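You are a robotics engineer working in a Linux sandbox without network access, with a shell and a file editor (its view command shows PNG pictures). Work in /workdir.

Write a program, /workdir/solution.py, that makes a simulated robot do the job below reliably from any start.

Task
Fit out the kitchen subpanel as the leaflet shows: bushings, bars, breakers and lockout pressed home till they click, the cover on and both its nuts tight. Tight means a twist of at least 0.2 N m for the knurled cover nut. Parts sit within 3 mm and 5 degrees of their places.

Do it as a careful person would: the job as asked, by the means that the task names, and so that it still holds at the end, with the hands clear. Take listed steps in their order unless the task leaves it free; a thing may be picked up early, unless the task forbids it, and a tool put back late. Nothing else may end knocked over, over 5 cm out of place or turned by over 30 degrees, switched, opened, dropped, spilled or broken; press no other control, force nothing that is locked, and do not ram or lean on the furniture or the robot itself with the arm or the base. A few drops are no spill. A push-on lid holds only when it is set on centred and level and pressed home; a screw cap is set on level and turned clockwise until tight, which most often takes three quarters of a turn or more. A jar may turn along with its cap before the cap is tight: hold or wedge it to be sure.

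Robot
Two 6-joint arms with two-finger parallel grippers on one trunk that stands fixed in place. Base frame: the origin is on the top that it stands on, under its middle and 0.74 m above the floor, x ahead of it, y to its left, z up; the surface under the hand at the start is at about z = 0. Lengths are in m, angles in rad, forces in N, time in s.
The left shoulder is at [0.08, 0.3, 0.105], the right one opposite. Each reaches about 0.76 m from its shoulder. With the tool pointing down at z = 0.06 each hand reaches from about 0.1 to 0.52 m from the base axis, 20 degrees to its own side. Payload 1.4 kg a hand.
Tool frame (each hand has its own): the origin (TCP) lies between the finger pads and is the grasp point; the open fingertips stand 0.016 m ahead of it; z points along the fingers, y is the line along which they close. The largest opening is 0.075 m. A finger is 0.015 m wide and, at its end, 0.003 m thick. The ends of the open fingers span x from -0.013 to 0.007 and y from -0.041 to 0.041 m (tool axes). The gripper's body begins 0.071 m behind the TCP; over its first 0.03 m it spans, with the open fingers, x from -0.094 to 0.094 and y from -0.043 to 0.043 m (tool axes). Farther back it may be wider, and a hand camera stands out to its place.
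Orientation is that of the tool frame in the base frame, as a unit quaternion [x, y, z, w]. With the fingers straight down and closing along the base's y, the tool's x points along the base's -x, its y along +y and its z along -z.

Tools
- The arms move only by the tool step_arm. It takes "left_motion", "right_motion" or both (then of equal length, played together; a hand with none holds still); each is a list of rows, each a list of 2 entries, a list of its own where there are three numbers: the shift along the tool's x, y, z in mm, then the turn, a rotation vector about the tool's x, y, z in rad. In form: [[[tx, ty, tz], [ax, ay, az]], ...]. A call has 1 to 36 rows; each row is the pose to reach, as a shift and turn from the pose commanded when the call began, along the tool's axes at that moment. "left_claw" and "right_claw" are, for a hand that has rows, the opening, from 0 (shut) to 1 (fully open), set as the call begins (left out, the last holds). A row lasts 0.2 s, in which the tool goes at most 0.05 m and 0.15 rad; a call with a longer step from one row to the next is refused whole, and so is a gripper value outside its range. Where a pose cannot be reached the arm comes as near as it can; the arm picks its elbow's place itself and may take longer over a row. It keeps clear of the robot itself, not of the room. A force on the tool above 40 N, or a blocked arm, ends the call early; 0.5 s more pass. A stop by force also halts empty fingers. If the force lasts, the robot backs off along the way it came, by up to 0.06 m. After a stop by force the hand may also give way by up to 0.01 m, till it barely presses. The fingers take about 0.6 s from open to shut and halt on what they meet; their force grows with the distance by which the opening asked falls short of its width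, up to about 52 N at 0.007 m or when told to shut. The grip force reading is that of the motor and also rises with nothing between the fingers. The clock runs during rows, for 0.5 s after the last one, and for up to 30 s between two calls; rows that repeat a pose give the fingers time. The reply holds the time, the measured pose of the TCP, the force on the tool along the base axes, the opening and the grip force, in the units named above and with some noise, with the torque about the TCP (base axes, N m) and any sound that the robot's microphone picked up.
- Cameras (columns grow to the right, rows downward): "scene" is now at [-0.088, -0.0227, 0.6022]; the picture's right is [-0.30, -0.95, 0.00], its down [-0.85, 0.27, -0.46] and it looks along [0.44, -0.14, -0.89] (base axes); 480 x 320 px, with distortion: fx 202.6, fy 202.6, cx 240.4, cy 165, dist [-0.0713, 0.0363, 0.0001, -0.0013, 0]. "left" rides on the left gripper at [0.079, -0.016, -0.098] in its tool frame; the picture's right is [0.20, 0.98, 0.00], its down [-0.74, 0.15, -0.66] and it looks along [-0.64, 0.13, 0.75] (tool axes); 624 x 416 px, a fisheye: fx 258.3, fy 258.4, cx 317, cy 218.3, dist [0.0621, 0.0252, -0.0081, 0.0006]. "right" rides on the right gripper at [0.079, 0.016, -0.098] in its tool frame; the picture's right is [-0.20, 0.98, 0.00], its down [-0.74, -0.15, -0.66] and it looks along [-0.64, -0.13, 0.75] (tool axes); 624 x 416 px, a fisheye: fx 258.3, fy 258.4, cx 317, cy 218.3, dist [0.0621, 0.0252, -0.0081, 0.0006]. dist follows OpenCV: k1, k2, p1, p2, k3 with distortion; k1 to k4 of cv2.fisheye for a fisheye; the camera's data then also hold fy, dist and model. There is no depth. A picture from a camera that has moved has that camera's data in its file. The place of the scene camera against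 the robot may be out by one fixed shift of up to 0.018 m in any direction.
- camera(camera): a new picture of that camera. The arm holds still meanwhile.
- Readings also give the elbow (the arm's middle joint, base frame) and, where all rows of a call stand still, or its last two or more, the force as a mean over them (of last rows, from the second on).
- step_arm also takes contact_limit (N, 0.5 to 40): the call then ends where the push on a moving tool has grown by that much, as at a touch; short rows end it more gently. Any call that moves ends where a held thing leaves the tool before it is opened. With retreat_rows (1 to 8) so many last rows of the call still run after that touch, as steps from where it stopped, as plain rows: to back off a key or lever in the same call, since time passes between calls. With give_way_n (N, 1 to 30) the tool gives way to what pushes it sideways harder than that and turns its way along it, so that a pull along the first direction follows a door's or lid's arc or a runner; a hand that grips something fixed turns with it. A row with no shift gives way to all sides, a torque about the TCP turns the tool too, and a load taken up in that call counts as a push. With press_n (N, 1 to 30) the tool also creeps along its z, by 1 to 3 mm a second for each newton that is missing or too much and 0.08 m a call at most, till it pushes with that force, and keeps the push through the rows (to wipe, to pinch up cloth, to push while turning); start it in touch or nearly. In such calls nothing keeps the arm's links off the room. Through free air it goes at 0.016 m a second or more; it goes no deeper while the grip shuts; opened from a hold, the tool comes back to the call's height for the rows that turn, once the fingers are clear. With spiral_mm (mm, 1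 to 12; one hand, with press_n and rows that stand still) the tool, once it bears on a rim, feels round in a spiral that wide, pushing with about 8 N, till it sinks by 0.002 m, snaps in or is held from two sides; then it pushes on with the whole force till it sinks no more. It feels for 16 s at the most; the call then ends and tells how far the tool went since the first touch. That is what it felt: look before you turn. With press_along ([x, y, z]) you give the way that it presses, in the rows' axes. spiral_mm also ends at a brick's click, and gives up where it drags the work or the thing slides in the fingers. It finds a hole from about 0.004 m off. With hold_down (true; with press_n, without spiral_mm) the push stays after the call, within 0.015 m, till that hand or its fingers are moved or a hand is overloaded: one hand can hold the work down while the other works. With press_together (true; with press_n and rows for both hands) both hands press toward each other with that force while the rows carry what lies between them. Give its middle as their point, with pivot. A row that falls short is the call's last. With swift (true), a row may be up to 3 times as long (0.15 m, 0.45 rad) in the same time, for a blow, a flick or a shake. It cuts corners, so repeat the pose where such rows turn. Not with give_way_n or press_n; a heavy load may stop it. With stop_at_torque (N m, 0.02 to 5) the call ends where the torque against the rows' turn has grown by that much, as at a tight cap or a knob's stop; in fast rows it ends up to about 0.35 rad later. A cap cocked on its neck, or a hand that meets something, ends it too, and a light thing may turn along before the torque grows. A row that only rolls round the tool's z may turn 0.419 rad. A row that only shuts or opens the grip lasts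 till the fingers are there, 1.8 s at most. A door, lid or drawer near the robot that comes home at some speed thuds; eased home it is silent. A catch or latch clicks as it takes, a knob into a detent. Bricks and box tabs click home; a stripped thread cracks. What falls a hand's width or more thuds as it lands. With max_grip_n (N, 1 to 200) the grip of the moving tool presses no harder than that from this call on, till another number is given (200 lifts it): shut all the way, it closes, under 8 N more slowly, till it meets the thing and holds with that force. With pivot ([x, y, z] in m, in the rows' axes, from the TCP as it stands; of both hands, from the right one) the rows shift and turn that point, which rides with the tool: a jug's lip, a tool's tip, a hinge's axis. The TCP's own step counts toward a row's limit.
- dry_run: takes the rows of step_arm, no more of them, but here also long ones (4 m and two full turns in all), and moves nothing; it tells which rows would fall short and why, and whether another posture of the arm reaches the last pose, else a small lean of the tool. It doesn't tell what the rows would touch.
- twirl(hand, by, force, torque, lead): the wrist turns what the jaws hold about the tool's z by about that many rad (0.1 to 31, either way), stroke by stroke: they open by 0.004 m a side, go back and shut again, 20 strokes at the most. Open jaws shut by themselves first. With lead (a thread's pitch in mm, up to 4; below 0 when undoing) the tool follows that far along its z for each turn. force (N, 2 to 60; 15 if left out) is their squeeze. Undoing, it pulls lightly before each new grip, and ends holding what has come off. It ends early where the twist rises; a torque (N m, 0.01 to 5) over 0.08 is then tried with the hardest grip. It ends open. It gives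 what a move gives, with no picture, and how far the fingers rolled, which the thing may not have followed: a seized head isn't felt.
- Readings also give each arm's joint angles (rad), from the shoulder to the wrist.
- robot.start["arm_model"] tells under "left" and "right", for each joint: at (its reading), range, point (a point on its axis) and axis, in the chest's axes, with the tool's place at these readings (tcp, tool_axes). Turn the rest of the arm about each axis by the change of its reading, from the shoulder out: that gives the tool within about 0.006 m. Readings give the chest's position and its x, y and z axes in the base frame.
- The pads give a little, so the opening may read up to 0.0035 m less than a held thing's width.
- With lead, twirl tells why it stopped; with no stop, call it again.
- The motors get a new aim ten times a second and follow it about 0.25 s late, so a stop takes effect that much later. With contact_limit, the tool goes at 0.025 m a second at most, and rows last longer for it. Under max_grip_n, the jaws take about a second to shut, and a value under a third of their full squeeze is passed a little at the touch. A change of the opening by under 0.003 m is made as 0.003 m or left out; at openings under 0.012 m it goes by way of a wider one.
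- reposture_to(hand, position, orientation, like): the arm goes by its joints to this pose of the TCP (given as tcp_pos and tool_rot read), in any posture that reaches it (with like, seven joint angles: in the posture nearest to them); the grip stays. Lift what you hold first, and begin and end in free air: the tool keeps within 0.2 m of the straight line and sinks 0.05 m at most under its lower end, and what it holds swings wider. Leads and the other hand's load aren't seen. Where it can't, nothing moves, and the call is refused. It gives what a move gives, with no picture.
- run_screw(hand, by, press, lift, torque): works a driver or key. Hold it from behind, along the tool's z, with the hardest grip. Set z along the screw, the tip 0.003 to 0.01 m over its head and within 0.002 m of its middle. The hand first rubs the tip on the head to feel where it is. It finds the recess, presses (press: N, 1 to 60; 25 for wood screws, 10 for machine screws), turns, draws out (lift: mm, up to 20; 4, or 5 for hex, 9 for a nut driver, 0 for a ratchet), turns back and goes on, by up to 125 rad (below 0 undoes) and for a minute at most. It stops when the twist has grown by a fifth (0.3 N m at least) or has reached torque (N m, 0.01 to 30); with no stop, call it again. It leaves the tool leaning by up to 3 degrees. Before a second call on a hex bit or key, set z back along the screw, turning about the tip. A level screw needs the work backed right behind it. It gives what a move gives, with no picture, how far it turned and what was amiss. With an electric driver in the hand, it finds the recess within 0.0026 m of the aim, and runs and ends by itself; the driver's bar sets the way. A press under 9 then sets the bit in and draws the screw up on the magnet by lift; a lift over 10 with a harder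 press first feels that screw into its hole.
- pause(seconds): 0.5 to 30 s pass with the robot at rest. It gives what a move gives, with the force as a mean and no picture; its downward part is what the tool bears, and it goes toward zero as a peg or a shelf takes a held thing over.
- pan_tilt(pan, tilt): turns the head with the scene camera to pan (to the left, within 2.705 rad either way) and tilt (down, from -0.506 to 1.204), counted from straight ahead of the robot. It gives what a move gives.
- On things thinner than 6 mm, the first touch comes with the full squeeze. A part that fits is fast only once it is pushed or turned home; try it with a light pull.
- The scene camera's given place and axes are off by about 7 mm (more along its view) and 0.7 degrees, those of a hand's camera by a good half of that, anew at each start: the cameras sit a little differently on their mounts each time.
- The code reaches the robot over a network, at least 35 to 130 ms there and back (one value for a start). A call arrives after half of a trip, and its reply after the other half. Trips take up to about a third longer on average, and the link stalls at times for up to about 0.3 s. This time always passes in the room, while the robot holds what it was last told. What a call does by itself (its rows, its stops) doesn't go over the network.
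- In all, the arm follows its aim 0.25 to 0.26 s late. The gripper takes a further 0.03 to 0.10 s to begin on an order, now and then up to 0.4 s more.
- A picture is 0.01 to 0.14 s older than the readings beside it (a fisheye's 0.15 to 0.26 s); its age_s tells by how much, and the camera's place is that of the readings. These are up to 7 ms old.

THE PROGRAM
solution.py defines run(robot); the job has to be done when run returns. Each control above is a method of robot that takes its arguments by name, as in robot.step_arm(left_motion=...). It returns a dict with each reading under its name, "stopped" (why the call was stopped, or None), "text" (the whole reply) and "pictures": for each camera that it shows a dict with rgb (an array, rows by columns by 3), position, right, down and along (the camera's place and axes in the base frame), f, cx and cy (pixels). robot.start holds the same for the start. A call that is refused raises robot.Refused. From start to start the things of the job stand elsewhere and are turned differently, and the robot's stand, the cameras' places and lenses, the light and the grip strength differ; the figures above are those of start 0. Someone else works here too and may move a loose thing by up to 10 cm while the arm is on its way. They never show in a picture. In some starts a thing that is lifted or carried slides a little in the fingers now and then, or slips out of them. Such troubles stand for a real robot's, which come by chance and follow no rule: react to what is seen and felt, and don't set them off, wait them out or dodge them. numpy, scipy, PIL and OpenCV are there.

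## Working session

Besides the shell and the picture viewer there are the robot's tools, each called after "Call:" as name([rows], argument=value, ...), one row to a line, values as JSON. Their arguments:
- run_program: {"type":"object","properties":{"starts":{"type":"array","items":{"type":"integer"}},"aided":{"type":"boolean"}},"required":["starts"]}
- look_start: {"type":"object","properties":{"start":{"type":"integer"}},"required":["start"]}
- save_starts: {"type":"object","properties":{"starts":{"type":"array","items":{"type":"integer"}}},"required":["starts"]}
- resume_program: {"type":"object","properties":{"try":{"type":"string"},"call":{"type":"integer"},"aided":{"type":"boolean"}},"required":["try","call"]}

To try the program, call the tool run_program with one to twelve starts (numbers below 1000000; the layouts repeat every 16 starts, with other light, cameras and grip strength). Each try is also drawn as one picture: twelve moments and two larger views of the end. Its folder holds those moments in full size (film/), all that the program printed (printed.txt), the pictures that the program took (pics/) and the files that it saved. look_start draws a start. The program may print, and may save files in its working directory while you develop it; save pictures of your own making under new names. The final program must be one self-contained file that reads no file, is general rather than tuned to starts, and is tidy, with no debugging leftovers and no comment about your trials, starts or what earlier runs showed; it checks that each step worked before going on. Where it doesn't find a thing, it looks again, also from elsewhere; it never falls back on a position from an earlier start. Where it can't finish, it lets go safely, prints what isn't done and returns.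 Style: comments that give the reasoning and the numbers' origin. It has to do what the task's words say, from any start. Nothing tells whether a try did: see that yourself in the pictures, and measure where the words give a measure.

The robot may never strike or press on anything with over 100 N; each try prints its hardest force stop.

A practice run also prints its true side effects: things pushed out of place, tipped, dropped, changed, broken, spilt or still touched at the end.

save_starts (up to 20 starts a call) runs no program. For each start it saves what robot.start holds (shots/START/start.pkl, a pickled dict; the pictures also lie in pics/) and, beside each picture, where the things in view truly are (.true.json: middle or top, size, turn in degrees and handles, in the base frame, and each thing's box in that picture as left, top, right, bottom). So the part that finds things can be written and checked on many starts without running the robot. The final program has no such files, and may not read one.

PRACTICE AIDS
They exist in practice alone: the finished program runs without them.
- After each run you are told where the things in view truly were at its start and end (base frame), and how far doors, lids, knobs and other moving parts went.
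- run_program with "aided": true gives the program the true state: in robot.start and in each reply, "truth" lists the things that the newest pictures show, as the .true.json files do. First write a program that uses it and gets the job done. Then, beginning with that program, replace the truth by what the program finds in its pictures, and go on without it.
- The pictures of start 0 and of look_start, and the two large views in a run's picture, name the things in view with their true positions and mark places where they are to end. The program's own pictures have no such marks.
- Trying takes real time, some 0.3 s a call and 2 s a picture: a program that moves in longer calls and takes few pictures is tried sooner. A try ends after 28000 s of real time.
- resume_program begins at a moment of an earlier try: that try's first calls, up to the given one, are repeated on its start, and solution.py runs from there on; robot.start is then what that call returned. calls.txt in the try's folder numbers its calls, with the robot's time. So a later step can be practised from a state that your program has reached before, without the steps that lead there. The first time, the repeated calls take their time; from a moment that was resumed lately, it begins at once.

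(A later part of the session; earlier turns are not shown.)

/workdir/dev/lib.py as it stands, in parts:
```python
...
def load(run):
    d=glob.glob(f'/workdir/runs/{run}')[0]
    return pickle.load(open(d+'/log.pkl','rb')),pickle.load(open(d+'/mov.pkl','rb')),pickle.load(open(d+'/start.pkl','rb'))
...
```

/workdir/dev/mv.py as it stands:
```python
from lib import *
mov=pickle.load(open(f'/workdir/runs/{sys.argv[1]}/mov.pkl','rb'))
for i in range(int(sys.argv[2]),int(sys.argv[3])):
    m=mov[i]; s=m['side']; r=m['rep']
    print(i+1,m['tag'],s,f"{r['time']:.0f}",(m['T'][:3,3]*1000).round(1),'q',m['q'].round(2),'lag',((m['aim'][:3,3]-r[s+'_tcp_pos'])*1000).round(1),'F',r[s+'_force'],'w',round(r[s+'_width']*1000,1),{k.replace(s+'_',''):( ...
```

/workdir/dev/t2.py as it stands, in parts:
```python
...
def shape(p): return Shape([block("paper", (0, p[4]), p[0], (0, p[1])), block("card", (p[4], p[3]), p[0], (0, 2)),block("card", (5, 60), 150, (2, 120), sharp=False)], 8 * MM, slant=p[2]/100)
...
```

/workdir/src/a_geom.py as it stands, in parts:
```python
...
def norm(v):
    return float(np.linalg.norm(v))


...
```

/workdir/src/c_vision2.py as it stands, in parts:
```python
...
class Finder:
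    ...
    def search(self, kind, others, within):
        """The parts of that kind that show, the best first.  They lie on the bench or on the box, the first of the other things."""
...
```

```bash
cd /workdir; cat src/g_grasp.py; sed -n 1,135p src/d_body.py
```

```text
# ----------------------------------------------------------------------------
# The job, and how each part can be held.
# ----------------------------------------------------------------------------

# A part's place in the box, and the heights above it at which the hand stops to look and correct:
# the last is 4 to 5 mm over the first thing that the part can touch.
Step = namedtuple("Step", "kind seat stops")


def step(kind, x, y, z, *stops):
    return Step(kind, flat(x * MM, y * MM, 0, z * MM), [stop * MM for stop in stops])


# The leaflet's pictures 2 to 9, in their order.  Breakers go from left to right, screws to the front.
STEPS = [step("bushing", x, y, FLOOR - 10.5, 16) for x, y in HOLES]
STEPS += [step(kind, x, y, 17, 14) for kind, (x, y) in HOLDERS.items()]
STEPS += [step("main", RAIL_X, 3 * PITCH, RAIL_FLOOR, 50, 16)]
STEPS += [step(kind, RAIL_X, (1.5 - k) * PITCH, RAIL_FLOOR, 62, 16)
          for k, kind in enumerate(("yellow", "blue", "white", "yellow", "yellow", "blue"))]
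STEPS += [step("cover", 0, 0, RIM, 34, 18)]
STEPS += [step("nut", x, y, RIM + 3, 16) for x, y in STUDS]
STEPS += [step("lockout", RAIL_X - 10, 3 * PITCH, RAIL_FLOOR + 56, 17)]

# Where along the part's x the pads bear and between which heights (mm), its width there, the ways
# the hand may face (degrees against the part), a cost that ranks the grips, how far each open finger
# stands off (mm), and whether the fingertips first come to rest on the part at the lower height.
Grip = namedtuple("Grip", "x low top width yaws cost play rests", defaults=(0.0, 8.0, False))
ACROSS_Y, ACROSS_X, ANY_WAY = (0, 180), (90, -90), range(-180, 180, 15)
# Seated breakers are 3 mm apart, too little for a finger, so they go in by the handle.  The tips then
# rest on the top, which carries the push.
NARROW_BREAKER = [Grip(-9, 56, 67, 11.4, ACROSS_Y, 0, 3.5, True), Grip(0, 44, 56, 46, ACROSS_X, 0.6), Grip(0, 44, 56, 24.8, ACROSS_Y, 0.6)]
BAR = [Grip(0, 14.3, 21.6, 10.4, ACROSS_X)]
# In a tight spot a round part is taken higher up with less play, and right by a wall with the pads' front half.
GRIPS = dict(bushing=[Grip(0, 13.5, 21.3, 29, ANY_WAY)] + [Grip(x, 15.5, 21.3, 29, ANY_WAY, 0.3 + x / 10, 4.0) for x in (0, 4)],
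             nut=[Grip(0, 4, 13.7, 25, ANY_WAY)] + [Grip(x, 5, 13.7, 25, ANY_WAY, 0.3 + x / 10, 4.0) for x in (0, 4.5)],
             neutral=BAR, ground=BAR, yellow=NARROW_BREAKER, blue=NARROW_BREAKER, white=NARROW_BREAKER,
             main=[Grip(0, 44, 56, 52.6, ACROSS_Y), Grip(-9, 56, 67, 39, ACROSS_Y, 0.2, 3.5, True), Grip(0, 44, 56, 46, ACROSS_X, 0.3)],
             cover=[Grip(-13.1, 10, 30, 13.2, ACROSS_X)],
             lockout=[Grip(0, 8, 20, 16, ACROSS_X), Grip(0, 8, 20, 46.8, ACROSS_Y, 0.2)])
# To press a part home from above, the fingertips stand on its top in the same way.
PRESSES = dict(bushing=Grip(0, 21.3, 23, 19, ANY_WAY), main=Grip(4, 56, 58, 30, (0,)), lockout=Grip(0, 20, 22, 22, ACROSS_Y),
               **dict.fromkeys(("neutral", "ground"), Grip(0, 21.6, 23.6, 30, ACROSS_Y)),
               **dict.fromkeys(("yellow", "blue", "white"), Grip(0, 56, 58, 17, ACROSS_Y)))
LOW_PARTS = ("bushing", "nut", "lockout") + BARS
PAD = FELT_SKIN[0][FELT_SKIN[0][:, 1] == 0]
RELEASE = 3.0  # mm from each finger to the part after letting go

# hold: the tool in the part's axes once it is gripped; reach: the same while the part still stands.
Grasp = namedtuple("Grasp", "grip hold reach cost")


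def grasp_of(grip, yaw, lean, side):
    """Leaning about the line of closing lasts till the part is set down.  Leaning sideways
    lasts only till the pads shut and turn the part square to them."""
    R = hand_down(0, (lean, 0))
    pad = PAD @ R.T
    pad[:, 2] += grip.low * MM - pad[:, 2].min()
    bearing = pad[pad[:, 2] <= grip.top * MM].mean(0)
    tool = pose((-bearing[0], 0, grip.low * MM - (PAD @ R.T)[:, 2].min()), R)
    middle = pose(UP * bearing[2])
    tipped = raised(middle @ pose(R=rot((side, 0, 0))) @ inv(middle), 0.4 * abs(side) * grip.width * MM)
    along = pose((grip.x * MM, 0, 0))
    facing = flat(0, 0, yaw) @ along if grip.yaws is ANY_WAY else along @ flat(0, 0, yaw)
    return Grasp(grip, facing @ tool, facing @ tipped @ tool, grip.cost + abs(lean) + 3 * abs(side))


GRASPS = {kind: sorted((grasp_of(grip, yaw * DEG, lean, side) for grip in grips for yaw in grip.yaws
                        for lean in (0, 0.1, 0.2, 0.3, 0.4, 0.5, 0.6, 0.7, 0.78, -0.1, -0.2, -0.3, -0.4, -0.5)
                        for side in ((0,) if grip.yaws is ANY_WAY or grip.rests else (0, 0.1, -0.1, 0.2, -0.2, 0.3, -0.3))),
                       key=lambda grasp: grasp.cost) for kind, grips in GRIPS.items()}


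def opening_for(grip, play):
    return min((grip.width + 2 * play) * MM, FULL_OPENING)


def blocked(arm, T, point, things):
    """Whether something stands between a point and the camera of a hand at T."""
    sight = np.linspace(point, apply(T, arm.calibration.camera()[:3, 3]), 24)[3:]
    return clearance(np.c_[sight, np.full(len(sight), 4 * MM)], things, MM) < 0


def awkwardness(arm, T, opening, things, spare=0.0, margin=1.0):
    """A cost for having the hand at T and `spare` above it; infinite if it doesn't reach or fit.
    A plan keeps the full margins, so that there is a part of them left when it is carried out."""
    q = arm.solve(T)
    if min(arm.chain.slack(q), arm.slack(raised(T, spare))) < SLACK * max(margin, 0.55):
        return np.inf
    spheres = arm.spheres(q, arm.hand(opening))
    gap = min(clearance(spheres, things, 8 * MM), lowest(spheres[spheres[:, 3] > 0]))
    if 0 < gap < 8 * MM:  # the cover juts out, so there may be less room on the way down
        gap = min(clearance(spheres + (0, 0, h, 0), things, gap) for h in (0.015, 0.03))
    own = min(arm.own_room(arm.solve(raised(T, h)), opening) - 0.3 * h for h in (0, 0.014)) if q[1] > 1.2 else np.inf
    if gap < 1.5 * MM * margin or own < 3 * MM * margin:
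        return np.inf
    tight = 0.5 * (1 - gap / (8 * MM)) + max(0, 1 - own / (14 * MM))
    stretched = max(0, q[2] + 0.65) * (q[3] < 0.05)  # a wrist bent far down on a straighter elbow lags by degrees
    return tight + 0.1 * abs(q[5]) + stretched + 0.4 * blocked(arm, T, apply(T, TIPS), things)


def best_place(arm, kind, hold, grip, places, things, spare, margin=1.0):
    """The handiest of the places for a part held that way: a cost and the place."""
    return min(((awkwardness(arm, T @ hold, opening_for(grip, RELEASE), things, spare, margin), T) for T in places),
               key=lambda option: option[0])


def ferrying(grasp):
    """Setting a part down and taking it again is as bad as a grasp that leans by this much."""
    return 0.8


def shunning(part, T):
    """A cost for going at a part much as in a try that has failed."""
    return sum(max(0, 0.8 - norm(twist_to(T, tried)[3:]) * 1.3) for tried in part.shunned)


def best_grasp(arm, part, others, then, under=np.inf):
    """The cheapest grasp of a part, or None.  `then` tells the cost of what is to follow it."""
    best = None
    for grasp in pinches(arm, part.kind, tuple(part.T[2, :3].round(2))) if tilt_of(part.T) > 0.35 else GRASPS[part.kind]:
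        if grasp.cost > under:
            break
        T = part.T @ grasp.reach
        cost = grasp.cost + awkwardness(arm, T, opening_for(grasp.grip, grasp.grip.play), others, 6 * MM) + shunning(part, T)
        if cost < under and (cost := cost + then(grasp) + blocked(arm, raised(T, 20 * MM), part.middle, others)) < under:
            best, under = grasp._replace(cost=cost), cost
    return best


# ----------------------------------------------------------------------------
# The robot's body: where an arm is for given joint angles, and what room it needs.
# ----------------------------------------------------------------------------

# The hand as the controller counts it when it keeps the robot clear of itself, fitted to within 5 mm to where
# dry_run falls short.  Centres and radii (mm) at a finger's tip, root and heel, the slide's end, the body and the camera.
HULL = np.array([(-3.6, 0, 0, 21), (-4, 10.3, -59, 26.2), (-51.5, 0, -58, 34.5), (2.5, 44.5, -78, 8),
                 (-35.6, 0, -85, 49.3), (82.6, 19.4, -114.7, 24.5)]) * MM


class Chain:
    """One arm's kinematics in closed form.  The six angles are: swing about the base, rise of the
    upper arm, bend of the elbow, bend of the wrist, sideways lean and roll of the tool."""

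    def __init__(self, model, chest):
        used = [0, 1, 3, 4, 5, 6]  # the model's third joint is fixed
        point, axis = np.array(model["point"])[used] + chest, np.array(model["axis"])[used]
        tool = pose(np.array(model["tcp"]) + chest, Rotation.from_matrix(np.array(model["tool_axes"]).T).as_matrix())
        wrist = point[5] + axis[5] * (axis[5] @ (point[4] - point[5]))  # where the last two axes meet
        self.base, self.wrist = point[0] * (1, 1, 0), apply(inv(tool), wrist)
        out = unit((wrist - self.base) * (1, 1, 0))
        in_plane = np.c_[(np.vstack([point[1:4], wrist]) - self.base) @ out, np.r_[point[1:4, 2], wrist[2]]]
        self.shoulder, self.links = in_plane[0], np.linalg.norm(np.diff(in_plane, axis=0), axis=1)
        rising = np.cross(out, UP)
        sense = np.sign((axis * [UP, rising, rising, rising, out, -tool[:3, 2]]).sum(1))
        ends = self.solve(tool) + (sense * (np.array(model["range"])[used].T - np.array(model["at"])[used]))
        self.low, self.high = ends.min(0), ends.max(0)

    def solve(self, T):
        """The angles for a tool pose.  Beyond reach the elbow's angle passes its limit."""
        x, y, z = T[:3, :3] @ self.wrist + T[:3, 3] - self.base
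        swing = math.atan2(y, x)
        M = rot(-swing * UP) @ T[:3, :3] * (-1, 1, -1)
        lean, side, roll = math.atan2(-M[0, 2], M[2, 2]), -math.asin(np.clip(M[1, 2], -1, 1)), math.atan2(M[1, 0], M[1, 1])
        a, b, c = self.links
        r, h = math.hypot(x, y) - c * math.sin(lean) - self.shoulder[0], z + c * math.cos(lean) - self.shoulder[1]
        cosine = (r * r + h * h - a * a - b * b) / (2 * a * b)
        elbow = -math.acos(max(cosine, -1)) if cosine < 1 else cosine - 1
        rise = math.atan2(h, r) - math.atan2(b * math.sin(elbow), a + b * math.cos(elbow))
        return np.array([swing, rise, elbow, lean - rise - elbow, side, roll])

    def bones(self, q):
        """The shoulder, elbow, wrist joint and wrist centre."""
        slopes = np.cumsum(q[1:4]) - (0, 0, np.pi / 2)
        r = self.shoulder[0] + np.cumsum(np.r_[0, self.links * np.cos(slopes)])
        z = self.shoulder[1] + np.cumsum(np.r_[0, self.links * np.sin(slopes)])
        return self.base + np.c_[r * math.cos(q[0]), r * math.sin(q[0]), z]

    def tool(self, q):
        R = rot(UP * q[0]) @ rot((0, -q[1:4].sum(), 0)) @ rot((q[4], 0, 0)) @ hand_down(q[5])
        return pose(self.bones(q)[3] - R @ self.wrist, R)

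    def slack(self, q):
        """How far the nearest joint is from its limit.  A nearly straight elbow counts as a limit too."""
        return min((q - self.low).min(), (self.high - q).min(), -0.3 - q[2])

    def own_room(self, q, opening):
        """How far the hand stays outside the room that the controller keeps round the upper arm and the base plate."""
        fingers = HULL[:4] + np.outer((1, 1, 1, 0), (0, opening / 2, 0, 0))
        hull = placed(self.tool(q), np.vstack([fingers, fingers * (1, -1, 1, 1), HULL[4:]]))
        plate = self.base + np.array([(13, -80, 48), (13, 80, 48)]) * MM
        gaps = []
        for (a, b), radius in ((self.bones(q)[:2], 39.5 * MM), (plate, 20.5 * MM)):
            nearest = a + np.outer(np.clip((hull[:, :3] - a) @ (b - a) / norm(b - a) ** 2, 0, 1), b - a)
            gaps.append((np.linalg.norm(hull[:, :3] - nearest, axis=1) - hull[:, 3]).min() - radius)
        return min(gaps)

    def spheres(self, q):
        """The forearm and the wrist motor, which sticks out ahead: rows of centre and radius."""
        _, elbow, joint, wrist = self.bones(q)
        lean = q[1:4].sum()
        ahead = np.array([math.cos(q[0]) * math.cos(lean), math.sin(q[0]) * math.cos(lean), math.sin(lean)])
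        centres = np.vstack([np.linspace(elbow, joint, 7), wrist + np.outer((0, 0.035, 0.07), ahead)])
        return np.c_[centres, np.full(len(centres), 0.043)]


FULL_OPENING = 0.075

# A finger's cross-sections in tool axes (mm): z, back edge x, front edge x, and its inner and outer face
# counted outward from the pad.  The first table is measured from its outline in the hand cameras, the
# second by touching it to an edge: it is felt 2 mm sooner than seen, and has a heel that the camera misses.
FINGER = np.array([(15.3, -4.8, 7, 0, 2.3), (-11, -27.3, 7, 0, 7.1), (-50.3, -64.4, 7, 3.2, 23.4), (-71, -85, 7, 3.2, 30)]) * MM
FELT_FINGER = np.array([(17.5, -4.8, 7, 0, 2.3), (-9, -28, 7, 0, 6.8), (-33, -51, 7, 2, 16.5), (-49, -92, 7, 3.2, 23),
                        (-71, -94, 7, 3.2, 30)]) * MM
TIP = FELT_FINGER[0, 0]
# The slide that carries the fingers, from the figures given for the gripper's body.
SLIDE = np.array(list(itertools.product(np.linspace(-0.085, 0, 6), np.linspace(-0.06, 0.06, 7), [-0.083])))


def skin_between(a, b, spacing):
    """Points on the skin of the left-hand finger, shut, between two of its cross-sections."""
    points = []
    for z, back, front, inner, outer in np.linspace(a, b, 2 + int(np.abs(a - b).max() / spacing)):
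        xs, ys = np.linspace(back, front, 2 + int((front - back) / spacing)), np.linspace(inner, outer, 2 + int((outer - inner) / spacing))
        points += [(x, y, z) for x in xs for y in ys if x in (xs[0], xs[-1]) or y in (ys[0], ys[-1])]
    return np.array(points)


SEEN_SKIN = [skin_between(a, b, 8 * MM) for a, b in zip(FINGER, FINGER[1:])]
FELT_SKIN = [skin_between(a, b, s * MM) for a, b, s in zip(FELT_FINGER, FELT_FINGER[1:], (4, 6, 9, 14))]


def finger_points(opening, skin=FELT_SKIN):
    return [(piece + (0, opening / 2, 0)) * (1, side, 1) for side in (-1, 1) for piece in skin]


def finger_outline(opening):
    """Points and directions round the fingers' ends, as their own camera sees them."""
    z, back, front, inner, outer = FINGER[:3].T
    loop = np.vstack([np.c_[front, outer, z][::-1], [(front[0], 0, z[0])], np.c_[back, inner, z]])
    points, directions = [], []
    for side in (-1, 1):
        corners = (loop + (0, opening / 2, 0)) * (1, side, 1)
        for a, b, n, part in zip(corners, corners[1:], (20, 14, 1, 5, 14, 10), (1, 1, 1, 1, 1, 0.6)):
            points.append(a + np.outer((np.arange(n) + 0.5) / n * part, b - a))
            directions.append(np.tile(side * unit(b - a), (n, 1)))
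    return np.vstack(points), np.vstack(directions)


def hand_spheres(opening, camera):
    """The hand in tool axes as rows of centre and radius: fingers, slide, motor, camera and its stick."""
    groups = [(np.vstack(finger_points(opening)), 0.0), (SLIDE, 0.013),
              (np.array([(-0.044, 0, z) for z in (-0.11, -0.14)]), 0.04),
              (camera[None, :3, 3] - 0.008 * camera[:3, 2], 0.021),
              (np.linspace(camera[:3, 3] - 0.03 * camera[:3, 2], (-0.03, 0, -0.13), 5), 0.012)]
    return np.vstack([np.c_[centres, np.full(len(centres), r)] for centres, r in groups])


def placed(T, spheres):
    return np.c_[apply(T, spheres[:, :3]), spheres[:, 3]]


def clearance(spheres, things, enough=0.03):
```

```bash
cd /workdir/dev; cat > t93.py <<'EOF'
from lib import *
rows=[]; picks=[]
for f in sorted(glob.glob('/workdir/runs/02[2-8]_*/mov.pkl')):
    try: mov=pickle.load(open(f,'rb'))
    except Exception: continue
    for i,m in enumerate(mov):
        s=m['side']; r=m['rep']; a=m['args']
        if 'press_n' in a or 'contact_limit' in a or m['tag'] in('tighten','press','press top'): continue
        lag=norm(m['aim'][:3,3]-r[s+'_tcp_pos'])*1000
        rows.append((m['q'][2],lag,norm(r[s+'_force']),bool(r['stopped'] and 'force' in r['stopped'])))
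        if r['stopped'] and ('force' in r['stopped'] or 'blocked' in r['stopped']): print(f[14:26],i+1,m['tag'],s,m['q'].round(2),(m['T'][:3,3]*1000).round(),r['stopped'][:60])
        if a.get('max_grip_n')==200: picks.append((m['q'][2],f[14:26],s,(m['T'][:3,3]*1000).round().tolist()))
R=np.array(rows)
for lo,hi in ((-3,-1.5),(-1.5,-1),(-1,-0.8),(-0.8,-0.7),(-0.7,-0.6),(-0.6,-0.5),(-0.5,-0.45),(-0.45,-0.4),(-0.4,-0.35),(-0.35,0)):
    k=(R[:,0]>lo)&(R[:,0]<=hi)
    if k.any(): print(lo,hi,k.sum(),'lag',np.percentile(R[k,1],[50,95,100]).round(1),'F',np.percentile(R[k,2],[50,95,100]).round(1),'stops',R[k,3].sum())
for p in sorted(picks,key=lambda p:-p[0])[:14]: print(round(p[0],2),*p[1:])
print(len(picks))
EOF
python t93.py
```

```text
025_start114 235 align right [ 0.3   1.38 -1.7   0.12  0.04 -0.06] [ 273. -233.   58.] stopped in row 2 (right hand): the force on the tool passed 
025_start115 295 set down left [-0.86  0.91 -1.41  0.02 -1.04 -0.99] [184.  16.  48.] stopped in row 3 (left hand): the force on the tool passed i
025_start124 87 align right [ 0.43  1.54 -1.79  0.21  0.04 -0.76] [ 259. -171.   68.] stopped in row 24 (right hand): the force on the tool passed
025_start124 108 align right [ 0.58  1.49 -1.74  0.23  0.02  0.14] [ 268. -172.   67.] stopped in row 18 (right hand): the force on the tool passed
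025_start124 112 align right [ 0.58  1.5  -1.76  0.23  0.02  0.14] [ 264. -175.   67.] stopped in row 2 (right hand): the force on the tool passed 
025_start124 134 align right [ 0.4   1.57 -1.84  0.26  0.01 -0.98] [ 268. -173.   63.] stopped in row 2 (right hand): the force on the tool passed 
028_start211 552 pick left [-0.45  0.53 -0.28  0.66 -0.22 -0.28] [639.   8.  98.] stopped in row 18 (left hand): the force on the tool passed 
028_start211 566 pick left [-0.44  0.39 -0.32  0.84 -0.25 -0.27] [659.  -2.  19.] stopped in row 2 (left hand): the force on the tool passed i
028_start211 567 pick left [-0.44  0.4  -0.3   0.83 -0.24 -0.27] [660.  -3.  29.] stopped in row 1 (left hand): the force on the tool passed i
028_start214 424 align right [ 0.43  1.56 -1.45  0.    0.5   1.06] [ 292. -143.  161.] stopped in row 18 (right hand): the arm was blocked; the com
-3 -1.5 4475 lag [  1.9   5.1 178.1] F [ 2.2  4.5 37.6] stops 5.0
-1.5 -1 3499 lag [  2.1   5.  169. ] F [ 3.2  6.2 29.5] stops 1.0
-1 -0.8 786 lag [ 2.5  5.5 19.9] F [ 4.5  7.7 10.2] stops 0.0
-0.8 -0.7 467 lag [ 2.7  5.6 18.4] F [ 5.3  8.8 11.5] stops 0.0
-0.7 -0.6 622 lag [ 2.6  7.  17.7] F [ 6.   9.4 11.6] stops 0.0
-0.6 -0.5 703 lag [ 2.7  5.7 22.1] F [ 6.3  9.9 12.4] stops 0.0
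-0.5 -0.45 253 lag [ 2.8  5.5 21.2] F [ 6.8 11.  12.2] stops 0.0
-0.45 -0.4 273 lag [  2.9   7.3 384.2] F [ 6.  11.1 12.1] stops 0.0
-0.4 -0.35 364 lag [ 3.3  6.8 20.3] F [ 7.5 11.  12.8] stops 0.0
-0.35 0 150 lag [ 3.  15.5 29. ] F [ 6.3 11.5 17.6] stops 3.0
-0.31 028_start217 right [605.0, 31.0, 24.0]
-0.35 028_start211 left [570.0, 45.0, 29.0]
-0.35 026_start201 right [597.0, 39.0, 28.0]
-0.35 026_start206 left [616.0, 18.0, 20.0]
-0.36 028_start218 right [438.0, 110.0, 41.0]
-0.38 024_start106 left [600.0, 172.0, 24.0]
-0.38 028_start215 left [540.0, 119.0, 33.0]
-0.38 026_start210 right [551.0, 41.0, 31.0]
-0.39 028_start215 left [575.0, 46.0, 22.0]
-0.39 026_start207 right [300.0, 160.0, 33.0]
-0.4 028_start212 right [563.0, -56.0, 33.0]
-0.41 026_start202 left [548.0, 182.0, 24.0]
-0.42 025_start115 right [500.0, -594.0, 27.0]
-0.42 026_start210 right [497.0, 41.0, 33.0]
621
```

```bash
cd /workdir/dev; python sum.py 028_start214 715 775 | cut -c1-250; python mv.py 028_start214 419 428 | cut -c1-230; python - <<'EOF'
import pickle
mov=pickle.load(open('/workdir/runs/028_start214/mov.pkl','rb'))
print(mov[423]['rep']['text'][:700]); print(mov[423].keys())
EOF
```

```text
## 028_start214
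[718s p86 m410] lowered (0, 0) [-0.1 0.7 1.5 0.1 -0.1 0. ] [-0.5 -0.4 1.2]
[720s p86 m411] note right None ['heard: snap']
[720s p86 m411] press 14 [-11.1 1.1 72.8] [ 2.3 0.4 15.1] 11.3
[726s p87 m415] box 0.77 1174 [-0.3 0.4 -0.4 -0.2 0.2 0.1]
[726s p87 m415] check 0.84 151 [-0.3 1.7 1.2 2. -0.4 0.5]
[726s p87 m415] DONE blue in place 1
[726s p87 m415] ===== 13 cover cpu 63
[726s p87 m415] ckpt 502
[731s p88 m416] pick right cover 76 [ 1.2 0.8 0.7 -0. 0. 0. ] z 4.8 cost 0.15 lean 0.0 0.0 play 8.0 -13.1
[733s p89 m417] pick right cover 34 [-0.1 -0.5 -0.2 0. 0. -0. ] z 4.6 cost 0.15 lean 0.0 0.0 play 8.0 -13.1
[737s p89 m421] at grasp [-0.3 -0.6 0.9] [-0.7 0. 2. ]
[739s p89 m422] gripped 13.9 13.2 [-0.6 -0.2 0.1] [-0.9 -2.1 1.6]
[739s p90 m422] hold 0.85 522 [-0.6 0.4 -0.3 -0.9 -1.1 0. ]
[745s p90 m424] note right stopped in row 18: the arm was blocked ['stopped in row 18: the arm was blocked']
[748s p90 m425] TROUBLE the right arm was stopped: stopped in row 18: the arm was blocked
[748s p90 m425] ckpt 515 trouble
[756s p92 m427] held 5256 0.18 [-0.1 0.8 -0.1] 0.61 [ -0.8 1.4 -12.8] 13.7
[756s p92 m427] SLID 11.0 [ -0.8 1.4 -12.8]
[756s p92 m427] box 0.84 316 [-0.3 -1.1 2.2 0.1 0.2 -0.1]
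[756s p92 m427] align cover 34 [-1.7 -6.4 18.5 9.7 -2. -0.5]
[760s p93 m431] held 5115 0.58 [ -1. 1.5 -12.7] 0.58 [ -0.9 1.5 -12.7] 13.7
[760s p93 m431] SLID 11.1 [ -1. 1.5 -12.7]
[760s p93 m431] box 0.86 289 [-0.2 -0.8 1.6 0.7 -0.1 -0.1]
[760s p93 m431] align cover 34 [ 1.3 -3.9 1.7 -1.8 -0.2 -0.1]
[765s p94 m436] held 5113 0.60 [ -1. 1.5 -12.8] 0.60 [ -0.8 1.4 -12.8] 13.7
[765s p94 m436] SLID 11.1 [ -1. 1.5 -12.8]
[765s p94 m436] box 0.87 247 [ 0.2 -0.8 1.1 0.5 -0.1 -0.1]
[765s p94 m436] align cover 18 [ 2.1 -5.5 3.3 -1.2 -0.6 0.1]
[769s p95 m440] held 5112 0.60 [ -1. 1.5 -12.8] 0.59 [ -0.8 1.5 -12.8] 13.7
[769s p95 m440] SLID 11.1 [ -1. 1.5 -12.8]
[769s p95 m440] box 0.89 278 [ 0.2 -0.5 1.6 0.9 -0.3 0. ]
[769s p95 m440] align cover 18 [ 2.4 -3.3 0.9 -1.5 -0.6 0. ]
[772s p96 m444] held 5112 0.60 [ -1.1 1.5 -12.7] 0.60 [ -0.8 1.5 -12.7] 13.7
[772s p96 m444] SLID 11.1 [ -1.1 1.5 -12.7]
[772s p96 m444] box 0.9 255 [ 0.6 0.3 1.3 0.6 -0.3 0.1]
[772s p96 m444] align cover 18 [ 0.1 -5.6 1.2 -1.2 -0.1 0.4]
420 pick right 735 [199.8 -44.9  56.2] q [ 1.09  1.27 -1.52  0.23 -0.03  0.07] lag [ 3.9  0.2 -0.5] F [1.5, 2.8, 0.8] w 29.3 {'motion': 1} 
421 pick right 737 [200.1 -45.   33. ] q [ 1.08  1.25 -1.59  0.32 -0.03  0.07] lag [ 3.6  0.1 -2.2] F [-0.7, 0.0, 2.0] w 29.3 {'motion': 5} 
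422 pick right 739 [199.8 -44.6  32.2] q [ 1.09  1.25 -1.59  0.32 -0.03  0.07] lag [ 3.9 -0.3 -1.4] F [-0.9, -2.1, 1.6] w 13.9 {'motion': 5, 'max_grip_n': 200, 'claw': 0.0} 
423 pick right 741 [203.  -25.6  97.5] q [ 1.08  1.29 -1.37  0.13  0.01  0.08] lag [  0.4 -19.4   4.4] F [0.2, -0.7, -10.0] w 13.9 {'motion': 6} 
424 align right 745 [ 292.  -143.3  160.7] q [ 0.43  1.56 -1.45  0.    0.5   1.06] lag [  24.6 -163.7  -34.2] F [0.5, -2.2, 4.6] w 13.9 {'motion': 26} : the arm was blocked; the commanded pos
425 align right 748 [219.2 -18.2  88. ] q [ 1.08  1.28 -1.4   0.21 -0.04  0.12] lag [-16.3  -7.5   9.4] F [0.2, 8.9, 6.1] w 13.9 {'motion': 15} 
426 recover right 750 [224.1 -16.3 107.2] q [ 1.07  1.28 -1.32  0.15 -0.04  0.13] lag [-4.9 -1.9 13.7] F [-0.3, 0.5, -5.6] w 13.7 {'motion': 5} 
427 align right 756 [ 314.4 -316.2  144. ] q [ 0.17  1.62 -1.58 -0.05 -0.1   1.4 ] lag [  2.6  10.2 -21.1] F [3.6, 0.1, -1.8] w 13.7 {'motion': 23} 
428 align right 757 [ 314.  -309.8  118.8] q [ 0.32  1.52 -1.64 -0.01 -0.31  1.24] lag [ 2.7  6.9 -0.2] F [0.0, -0.3, -1.8] w 13.7 {'motion': 4} Traceback (most recent call last):
  File "<stdin>", line 3, in <module>
KeyError: 'text'
```

Call:
look_start(start=214)

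```text
time: 0.0
left_tcp_pos: [0.3983, 0.2975, 0.1319]
left_tool_rot: [-0.003, 1.0, -0.003, 0.001]
left_force: [-1.6, 0.4, -0.4]
left_torque: [-0.02, 0.01, 0.01]
left_width: 0.075
left_grasp_force: 0.2
left_joint angles: [0.003, 0.435, 0.0, 1.265, 1.44, 1.566, 0.009]
left_elbow: [0.1912, 0.299, 0.3441]
right_tcp_pos: [0.0856, -0.6421, 0.1322]
right_tool_rot: [0.002, 1.0, -0.004, -0.004]
right_force: [0.4, 0.2, 0.1]
right_torque: [-0.02, 0.02, -0.01]
right_width: 0.075
right_grasp_force: 0.1
right_joint angles: [-1.367, 0.291, 0.0, 1.464, 1.379, 1.58, -1.363]
right_elbow: [0.079, -0.394, 0.3581]
chest position: [-0.0, -0.0001, 0.1051]
chest axes: [[1.0, 0.0, 0.0], [0.0, 1.0, 0.0], [0.0, 0.0, 1.0]]
head pan, tilt: [-0.569, 1.045]
pictures: runs/029_start214/pics/000_scene.png, runs/029_start214/pics/000_right.png, runs/029_start214/pics/000_left.png
```

```bash
cd /workdir; python -c "
import cv2
im=cv2.imread('runs/029_start214/pics/000_scene.png'); print(im.shape); cv2.imwrite('tmp/a.png',cv2.resize(im,None,fx=1100/im.shape[1],fy=1100/im.shape[1],interpolation=cv2.INTER_CUBIC))"
```

```text
(320, 480, 3)
```

View /workdir/tmp/a.png

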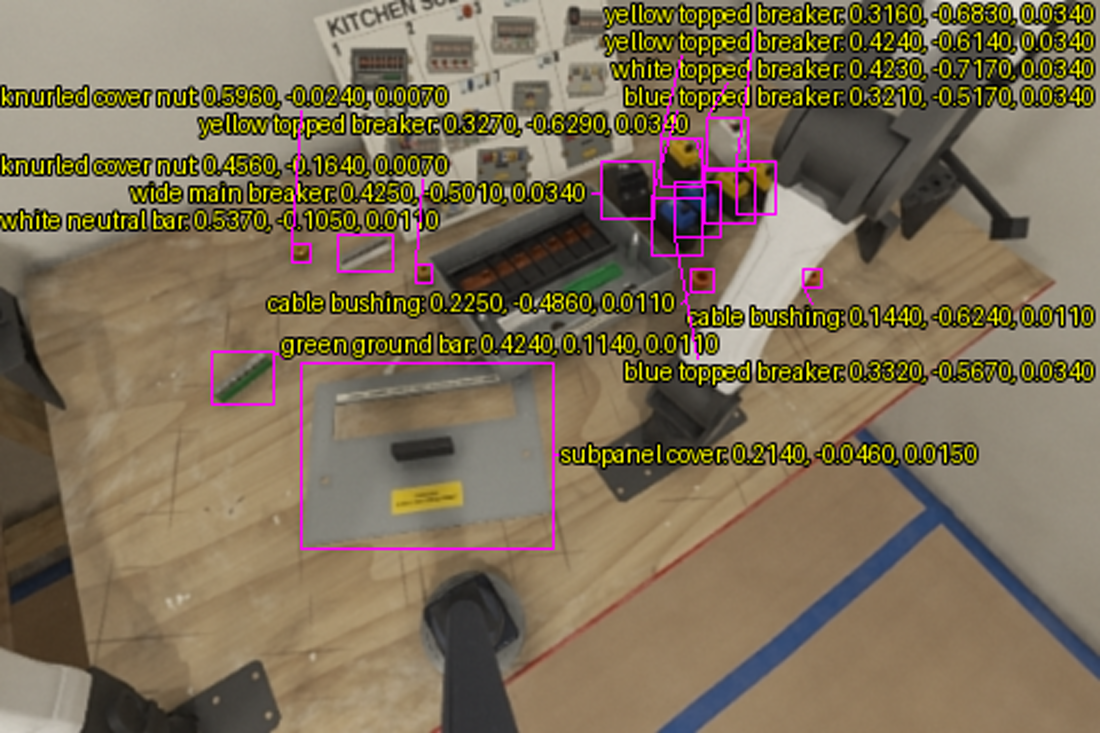

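```bash
cd /workdir/dev; python sum.py 028_start213 550 690 | grep -v "box \|ckpt" | cut -c1-190; python sum.py 028_start216 345 420 | grep -v "box \|ckpt" | cut -c1-190
```

```text
## 028_start213
[551s p68 m271] pick right white 35 [0.1 2.8 1.6 0. 0. 0.5] z 0.9 cost 0.95 lean 0.6 0.0 play 3.5 -9
[563s p68 m283] at grasp [ 3.4 -1.4 10.6] [-5.6 6.4 -2.3]
[565s p68 m284] gripped 0.0 11.4 [ 3.2 -1.5 12. ] [-0.2 -0.8 4.2]
[569s p68 m286] TROUBLE the fingers missed the white
[578s p71 m289] pick right white 34 [-2.4 -1.1 1.2 0. 0. -0.4] z 1.4 cost 1.29 lean 0.3 0.0 play 3.5 -9
[589s p71 m298] at grasp [1. 1.4 1. ] [-2.2 3.3 -1.5]
[591s p71 m299] gripped 11.4 11.4 [0.7 0.9 0.8] [-4.1 3.7 0.3]
[591s p72 m299] hold 0.83 76 [ 0.7 0. 1. 0.3 -0.4 -0.2]
[593s p72 m300] set down at [ 0.16 -0.08 0. ] up [0. 0. 1.] 0.49 [ 1.49 1.48 -1.79 0.12 -0.25 1.13]
[617s p73 m302] held 750 0.91 [ 0.1 -0.1 0. ] 0.92 [-0. 0.1 0.1] 11.4
[623s p73 m305] down [ 1.7 -2.9 2.7 -0.5 -0.4 0.2] [ 1.2 -3.3 1.9]
[633s p75 m308] pick right white 31 [ 1.2 -0.1 -2.3 -0. 0. -0.2] z 0.5 cost 0.38 lean 0.0 0.0 play 3.5 -9
[641s p75 m314] at grasp [-0.1 -0.2 1. ] [-1.2 -2.6 -0.3]
[643s p75 m315] gripped 11.2 11.4 [-0.2 -0.2 1.1] [-0.8 -0.3 -0.4]
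[643s p76 m315] hold 0.98 107 [-0.1 -0.1 0.4 -0. 0.1 -0.3]
[645s p76 m316] note right stopped in row 6: the held thing left the tool ['stopped in row 6: the held thing left the tool']
[645s p76 m316] TROUBLE the white has slipped out
[649s p78 m318] new white [ 0.129 -0.068 0.013] -21 up [-0. -1. -0.] 0.7
[662s p79 m320] see cover -0.41 1.0 34 0.18 [-0.9 0. -0. 0. 0. -0.4]
[662s p79 m320] pick left white 86 [-0.7 2.2 -2. -0. 0.4 0. ] z -1.5 cost 1.67 lean 0.97 0.0 play 6.0 0
[666s p80 m321] see cover -0.42 1.0 43 0.15 [-1.8 0.6 -0.2 0.1 0.1 -0.5]
[666s p80 m321] pick left white 35 [-0.5 0.2 -0.9 0. -0. -0. ] z -1.7 cost 1.67 lean 0.97 0.0 play 6.0 0
[676s p80 m328] bench 0.4 [ 2.5 -0.6 3.6]
[677s p80 m330] at grasp [-0. 0.4 -0. ] [ 0.4 1.9 -2.3]
[679s p80 m331] gripped 45.5 46.0 [0.5 0.6 0.3] [0.2 1.2 0.5]
[679s p81 m331] hold 0.96 108 [-1.3 -0.2 0.4 -0. 0.3 -0.2]
[681s p81 m332] set down at [0.16 0.02 0. ] up [0. 0. 1.] 0.57 [-0.65 1.03 -1.67 0.09 -0.86 0.9 ]
[690s p82 m333] held 1086 0.66 [0. 0.1 0.6] 0.65 [0. 0.2 0.6] 45.5
[690s p82 m333] see cover -0.36 0.97 31 0.28 [-1. 0. 0. -0. -0. -0.9]
## 028_start216
[352s p45 m148] held 662 0.51 [-0.1 0.1 0.1] 0.51 [-0.1 0.1 0.1] 8.6
[352s p45 m148] align ground 14 [-4. 0. 2.4 -1.3 -0.3 -0.7]
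[356s p46 m152] held 660 0.37 [-0.1 0.1 0.3] 0.38 [-0.1 0.1 0.3] 8.6
[356s p46 m152] align ground 14 [-0.5 -1.1 -1.2 -0. -0. -0.2]
[364s p47 m159] held 663 0.16 [0. 0.5 0.3] 0.16 [-0.3 1. 0.3] 8.6
[364s p47 m159] TROUBLE the ground isn't seen in the fingers
[367s p49 m161] held 660 0.40 [-0.1 0.2 0.3] 0.40 [-0. 0. 0.3] 8.6
[367s p49 m161] align ground 14 [-1.3 -1.3 0.9 -0.3 0.2 0.4]
[375s p50 m168] held 657 0.15 [ 0. -0.6 0.3] 0.19 [-0.1 -1.4 8.8] 9.1
[375s p50 m168] TROUBLE the ground isn't seen in the fingers
[377s p51 m169] set down at [ 0.5 -0.26 0. ] up [0. 0. 1.] 0.44 [-0.06 1.16 -1.52 0.78 0.58 1.02]
[384s p52 m170] held 654 0.49 [-0.2 -0.4 0.3] 0.78 [-0.4 -0. 2.9] 9.1
[384s p52 m170] SLID 4.4 [-0.4 -0. 2.9]
[392s p52 m174] down [-0.2 0.9 -2.3 0.4 0.2 0.1] [-3.5 0.4 0.3]
[398s p54 m177] pick right ground 78 [ 0.9 -0.8 -4.7 0. 0. 0.2] z -7.0 cost 0.32 lean 0.0 0.0 play 8.0 0
[400s p55 m178] pick right ground 21 [ 1.5 -3. 4.5 0. 0. -0.5] z -2.5 cost 0.32 lean 0.0 0.0 play 8.0 0
[409s p55 m184] bench -0.2 [-7.6 -2. -1.2]
[412s p55 m187] at grasp [ 0. -0.5 -0.3] [3.5 1. 0.9]
[413s p55 m188] gripped 8.9 10.4 [-0.9 0.2 -0.6] [5.9 1.1 0.4]
[413s p56 m188] hold 0.79 74 [-0.5 -0.4 -0.4 0.2 -0.6 0.3]
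[420s p57 m190] held 731 0.77 [-0.5 0.6 -0.6] 0.77 [-0.7 0.9 -0.9] 8.9
[420s p57 m190] align ground 14 [-1.5 0.8 -1.1 -0.1 -0.3 -0.7]
```

```bash
cd /workdir/dev; python sum.py 028_start218 315 480 | grep -v "box \|ckpt" | cut -c1-190; python sum.py 028_start214 550 600 | grep -v "box \|ckpt" | cut -c1-190
```

```text
## 028_start218
[320s p37 m129] held 606 0.58 [ 0.1 -0.3 0.7] 0.58 [-0. -0.6 1.9] 8.7
[320s p37 m129] align neutral 14 [-0.2 -0.9 -1.4 0.6 0.9 0.2]
[328s p38 m136] held 607 0.67 [-0. -0. -0.3] 0.67 [ 0.2 0.1 -1.8] 8.8
[328s p38 m136] lowered (0, 0) [-0.7 2. 5.1 0.2 0.7 0.1] [-1.7 -1.6 0.6]
[337s p40 m145] held 601 0.53 [-0.2 1. -4.3] 0.59 [-0.4 1. -3. ] 8.8
[337s p40 m145] SLID 1.6 [-0.4 1. -3. ]
[337s p40 m145] lowered (-0.1, 3.5) [ 1.3 -3.2 2.5 -2.8 0.3 -1.6] [ 0.1 -0.1 1.2]
[347s p42 m154] held 593 0.56 [ 0. 0.5 -4. ] 0.60 [ 1.2 -0.8 5.9] 8.8
[347s p42 m154] SLID 1.5 [ 0. 0.5 -4. ]
[347s p42 m154] lowered (-0.0, 1.0) [-0.2 1.4 4.9 -0.7 0.2 0.7] [-3.3 -3.2 -0.3]
[349s p42 m155] press 14 [ 0.1 -2.1 41.7] [-0.4 5.8 15.8] 8.8
[351s p42 m156] press 21 [-0.7 -3. 39.7] [ 0.4 9.2 22.5] 8.8
[353s p42 m157] press 30 [-0.7 -2.9 38.4] [ 0.3 11.7 30.2] 8.8
[355s p42 m158] nudge [-0.7 -3.6 37. ] [-1.2 14. 31.7]
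[356s p42 m159] nudge [-1. -3.6 35.6] [-2.4 10.6 32.3]
[357s p42 m160] note right stopped in row 3: the force on the tool passed its limit at 43 N ['stopped in row 3: the force on the tool passed its limit at 43 N']
[363s p43 m164] check 0.99 52 [ 0.9 -1.2 3.1 0.6 -0.5 0.6]
[373s p43 m170] on top [-0.2 -0. 6.9] [ 0.7 -0.1 1.4]
[375s p43 m171] press 14 [ 1.1 -0.2 44.8] [ 0.9 0.1 17.1] 29.8
[377s p43 m172] press 21 [ 0.7 -0.2 44.5] [ 2.8 -0.2 21.6] 29.8
[379s p43 m173] press 30 [-1.1 -1.6 40.6] [ 4.7 1.1 29.5] 29.8
[380s p43 m174] nudge [-1.3 -1.6 40.3] [ 5.9 1.6 34.6]
[382s p43 m175] note right stopped in row 4: the force on the tool passed its limit at 43 N ['stopped in row 4: the force on the tool passed its limit at 43 N']
[388s p44 m179] check 0.84 109 [-0.3 -3.3 5.5 -1.2 -0.7 1.6]
[388s p44 m179] TROUBLE the neutral isn't home
[402s p47 m182] pick right neutral 52 [-0.1 1.2 -4.2 -0. -0. -0.1] z 19.8 cost 0.87 lean 0.0 0.0 play 8.0 0
[413s p47 m187] at grasp [ 0.1 -0.7 -0.1] [-0.3 -0.3 2.2]
[415s p47 m188] gripped 12.7 10.4 [ 1.5 -0.5 -0.2] [2.4 2.2 1.1]
[415s p48 m188] hold 0.78 59 [-1.3 -0.2 0.2 -0. 0.1 0. ]
[417s p48 m189] set down at [ 0.22 -0.54 0. ] up [0. 0. 1.] 0.46 [-0.85 1.39 -1.78 0.35 0.04 1.34]
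[441s p49 m190] held 798 0.69 [ 0.1 -0.1 -0.1] 0.69 [-0. 0.1 -0.4] 12.6
[449s p49 m194] down [ 0.8 -4.8 -1.3 -1.1 -0.5 -0.2] [-1. 1.1 -0.1]
[459s p51 m197] see yellow -0.34 0.53 29 0.19 [ 1.1 4.2 1.7 0.5 -2.5 3.4]
[459s p51 m197] see blue -0.31 0.95 39 0.24 [ 0.2 -1.8 2.2 0.5 0.9 -0.4]
[459s p51 m197] pick right neutral 77 [ 0.5 -2.3 2.5 -0. 0. -0.2] z 1.2 cost 0.32 lean 0.0 0.0 play 8.0 0
[461s p52 m198] pick right neutral 21 [ 0.1 0.7 0.4 -0. 0. 0.1] z 1.6 cost 0.32 lean 0.0 0.0 play 8.0 0
[469s p52 m203] bench 0.5 [ 0.4 -1.8 2.7]
[471s p52 m205] at grasp [-0.1 -0.2 0.1] [ 0.2 -1.9 -0.7]
[473s p52 m206] gripped 8.9 10.4 [-0.4 0.5 1. ] [ 1.5 -2.9 0. ]
[473s p53 m206] hold 0.87 82 [-0.3 -0.6 0.5 0.1 -0.3 -0. ]
## 028_start214
[552s p69 m296] lowered (0, 0) [ 0. 0.1 10.7 0.1 -0.4 0. ] [-0.6 1.2 -0.1]
[562s p70 m305] lowered (2.2, 0.0) [ 5.6 1.1 3.7 0.4 -0.8 0.1] [-4.8 1. 0.2]
[564s p70 m306] press 14 [-12.1 0.3 73.8] [-7.9 0.5 15.5] 11.1
[566s p70 m307] press 21 [-12.6 -0.2 71.9] [-14.6 2. 20.6] 11.1
[568s p70 m308] press 30 [-14.4 0.6 69.6] [-16.4 1. 30.6] 11.1
[570s p70 m309] nudge [-15.1 0.8 68.8] [-18.2 0.4 33. ]
[571s p70 m310] note right stopped in row 4: the force on the tool passed its limit at 47 N ['stopped in row 4: the force on the tool passed its limit at 47 N']
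[577s p71 m314] check 0.89 144 [-0. -0. 1.2 0.2 0.3 -0. ]
[586s p71 m320] on top [-0.7 -0.2 0.7] [-5.3 0.2 0. ]
[588s p71 m321] press 14 [-0.6 -0.5 73.1] [ 4.9 -0.2 18.1] 16.9
[590s p71 m322] note right None ['heard: snap']
[590s p71 m322] press 21 [ 0. -0.5 71.2] [ 4.9 0. 22.5] 16.9
[596s p72 m326] check 0.94 128 [-0. -0.4 0.3 -0.1 0.1 -0.2]
[596s p72 m326] DONE white in place 1
[596s p72 m326] ===== 10 yellow cpu 59
[600s p73 m327] see yellow 0.03 0.75 174 0.28 [ 1. -1.8 -0.7 -0.8 -0.5 -1.1]
[600s p73 m327] pick right yellow 32 [ 0.6 2. 0.5 0. -0. -0. ] z 2.0 cost 0.52 lean 0.2 0.0 play 3.5 -9
```

```bash
cd /workdir/dev; cat > t94.py <<'EOF'
import glob,re,collections
R=collections.defaultdict(list)
for f in sorted(glob.glob('/workdir/runs/02[1-8]_*/dev.txt')):
    kind=None; last=None; forces=[]
    for l in open(f):
        if '=====' in l: kind=l.split('=====')[1].split()[1]
        m=re.search(r'lowered (\(.*?\)) \[(.*?)\]',l)
        if m:
            if last is not None and not forces: R[kind].append((last,'peck'))
            last=[float(x) for x in m.group(2).split()]; forces=[]
        if re.search(r'\]\s+(press|nudge)',l) and last is not None: forces.append(l)
        if last is not None and 'heard: snap' in l: R[kind].append((last,'snap')); last=None
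        if last is not None and ('check' in l or 'TROUBLE' in l): R[kind].append((last,'none:'+f[14:26])); last=None
for kind in ('neutral','ground','bushing','main','yellow','blue','white','lockout'):
    for out in ('snap','peck'):
        z=sorted(r[2] for r,o in R[kind] if o==out); print(kind,out,len(z),z if len(z)<16 else (z[:3],z[len(z)//2],z[-7:]))
    print('    none',[(r[2],o[5:]) for r,o in R[kind] if o.startswith('none')])
EOF
python t94.py | cut -c1-260
```

```text
neutral snap 16 ([2.0, 2.2, 2.6], 3.2, [3.3, 3.4, 3.6, 4.0, 4.1, 4.4, 4.5])
neutral peck 3 [2.5, 3.6, 5.1]
    none [(0.6, '024_start101'), (1.5, '025_start120'), (2.2, '026_start201'), (1.3, '026_start204'), (2.0, '026_start205'), (2.6, '026_start206'), (0.1, '026_start207'), (1.5, '028_start213'), (1.3, '028_start215'), (1.9, '028_start217'), (4.9, '028_start218'
ground snap 16 ([2.2, 2.4, 2.5], 3.4, [3.4, 3.6, 3.7, 3.8, 4.4, 4.5, 6.3])
ground peck 1 [2.7]
    none [(1.9, '024_start101'), (4.7, '026_start200'), (2.7, '026_start200'), (2.7, '026_start201'), (2.6, '026_start204'), (1.7, '026_start205'), (1.8, '026_start210'), (2.3, '028_start209'), (2.1, '028_start215'), (2.3, '028_start218'), (3.6, '028_start220'
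bushing snap 106 ([0.4, 0.5, 0.7], 2.0, [2.7, 2.8, 2.9, 3.0, 3.1, 3.2, 3.2])
bushing peck 0 []
    none [(-2.0, '025_start114'), (-0.6, '025_start114'), (0.8, '025_start114'), (17.9, '025_start114'), (18.3, '025_start114'), (0.7, '025_start120'), (21.9, '025_start124'), (22.4, '025_start124'), (17.1, '026_start201'), (1.1, '026_start207'), (1.4, '028_st
main snap 26 ([-1.2, -0.9, -0.8], -0.3, [-0.2, 0.0, 0.1, 0.1, 0.1, 0.1, 0.3])
main peck 0 []
    none []
yellow snap 75 ([0.1, 0.4, 0.5], 1.3, [2.2, 2.2, 2.3, 2.3, 2.3, 2.9, 3.4])
yellow peck 1 [12.6]
    none [(-0.3, '026_start206'), (1.4, '028_start217'), (1.8, '028_start220')]
blue snap 50 ([0.0, 0.1, 0.4], 1.1, [1.7, 1.8, 1.9, 2.0, 2.2, 2.6, 2.6])
blue peck 0 []
    none [(0.7, '025_start114'), (0.8, '026_start208')]
white snap 25 ([0.6, 0.8, 0.9], 1.3, [1.7, 1.9, 2.0, 2.0, 2.3, 2.3, 2.4])
white peck 1 [10.7]
    none [(3.7, '028_start214')]
lockout snap 19 ([0.6, 0.9, 1.0], 1.2, [1.8, 1.9, 2.0, 2.4, 2.5, 2.5, 3.2])
lockout peck 79 ([9.9, 10.1, 10.4], 11.5, [12.2, 12.2, 12.3, 12.3, 12.3, 12.4, 12.4])
    none [(11.7, '024_start106'), (12.1, '024_start106'), (11.4, '024_start106'), (12.1, '024_start106'), (12.2, '024_start106'), (11.4, '025_start114'), (10.6, '025_start114'), (1.4, '026_start201'), (-0.6, '026_start207'), (0.3, '028_start216')]
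```

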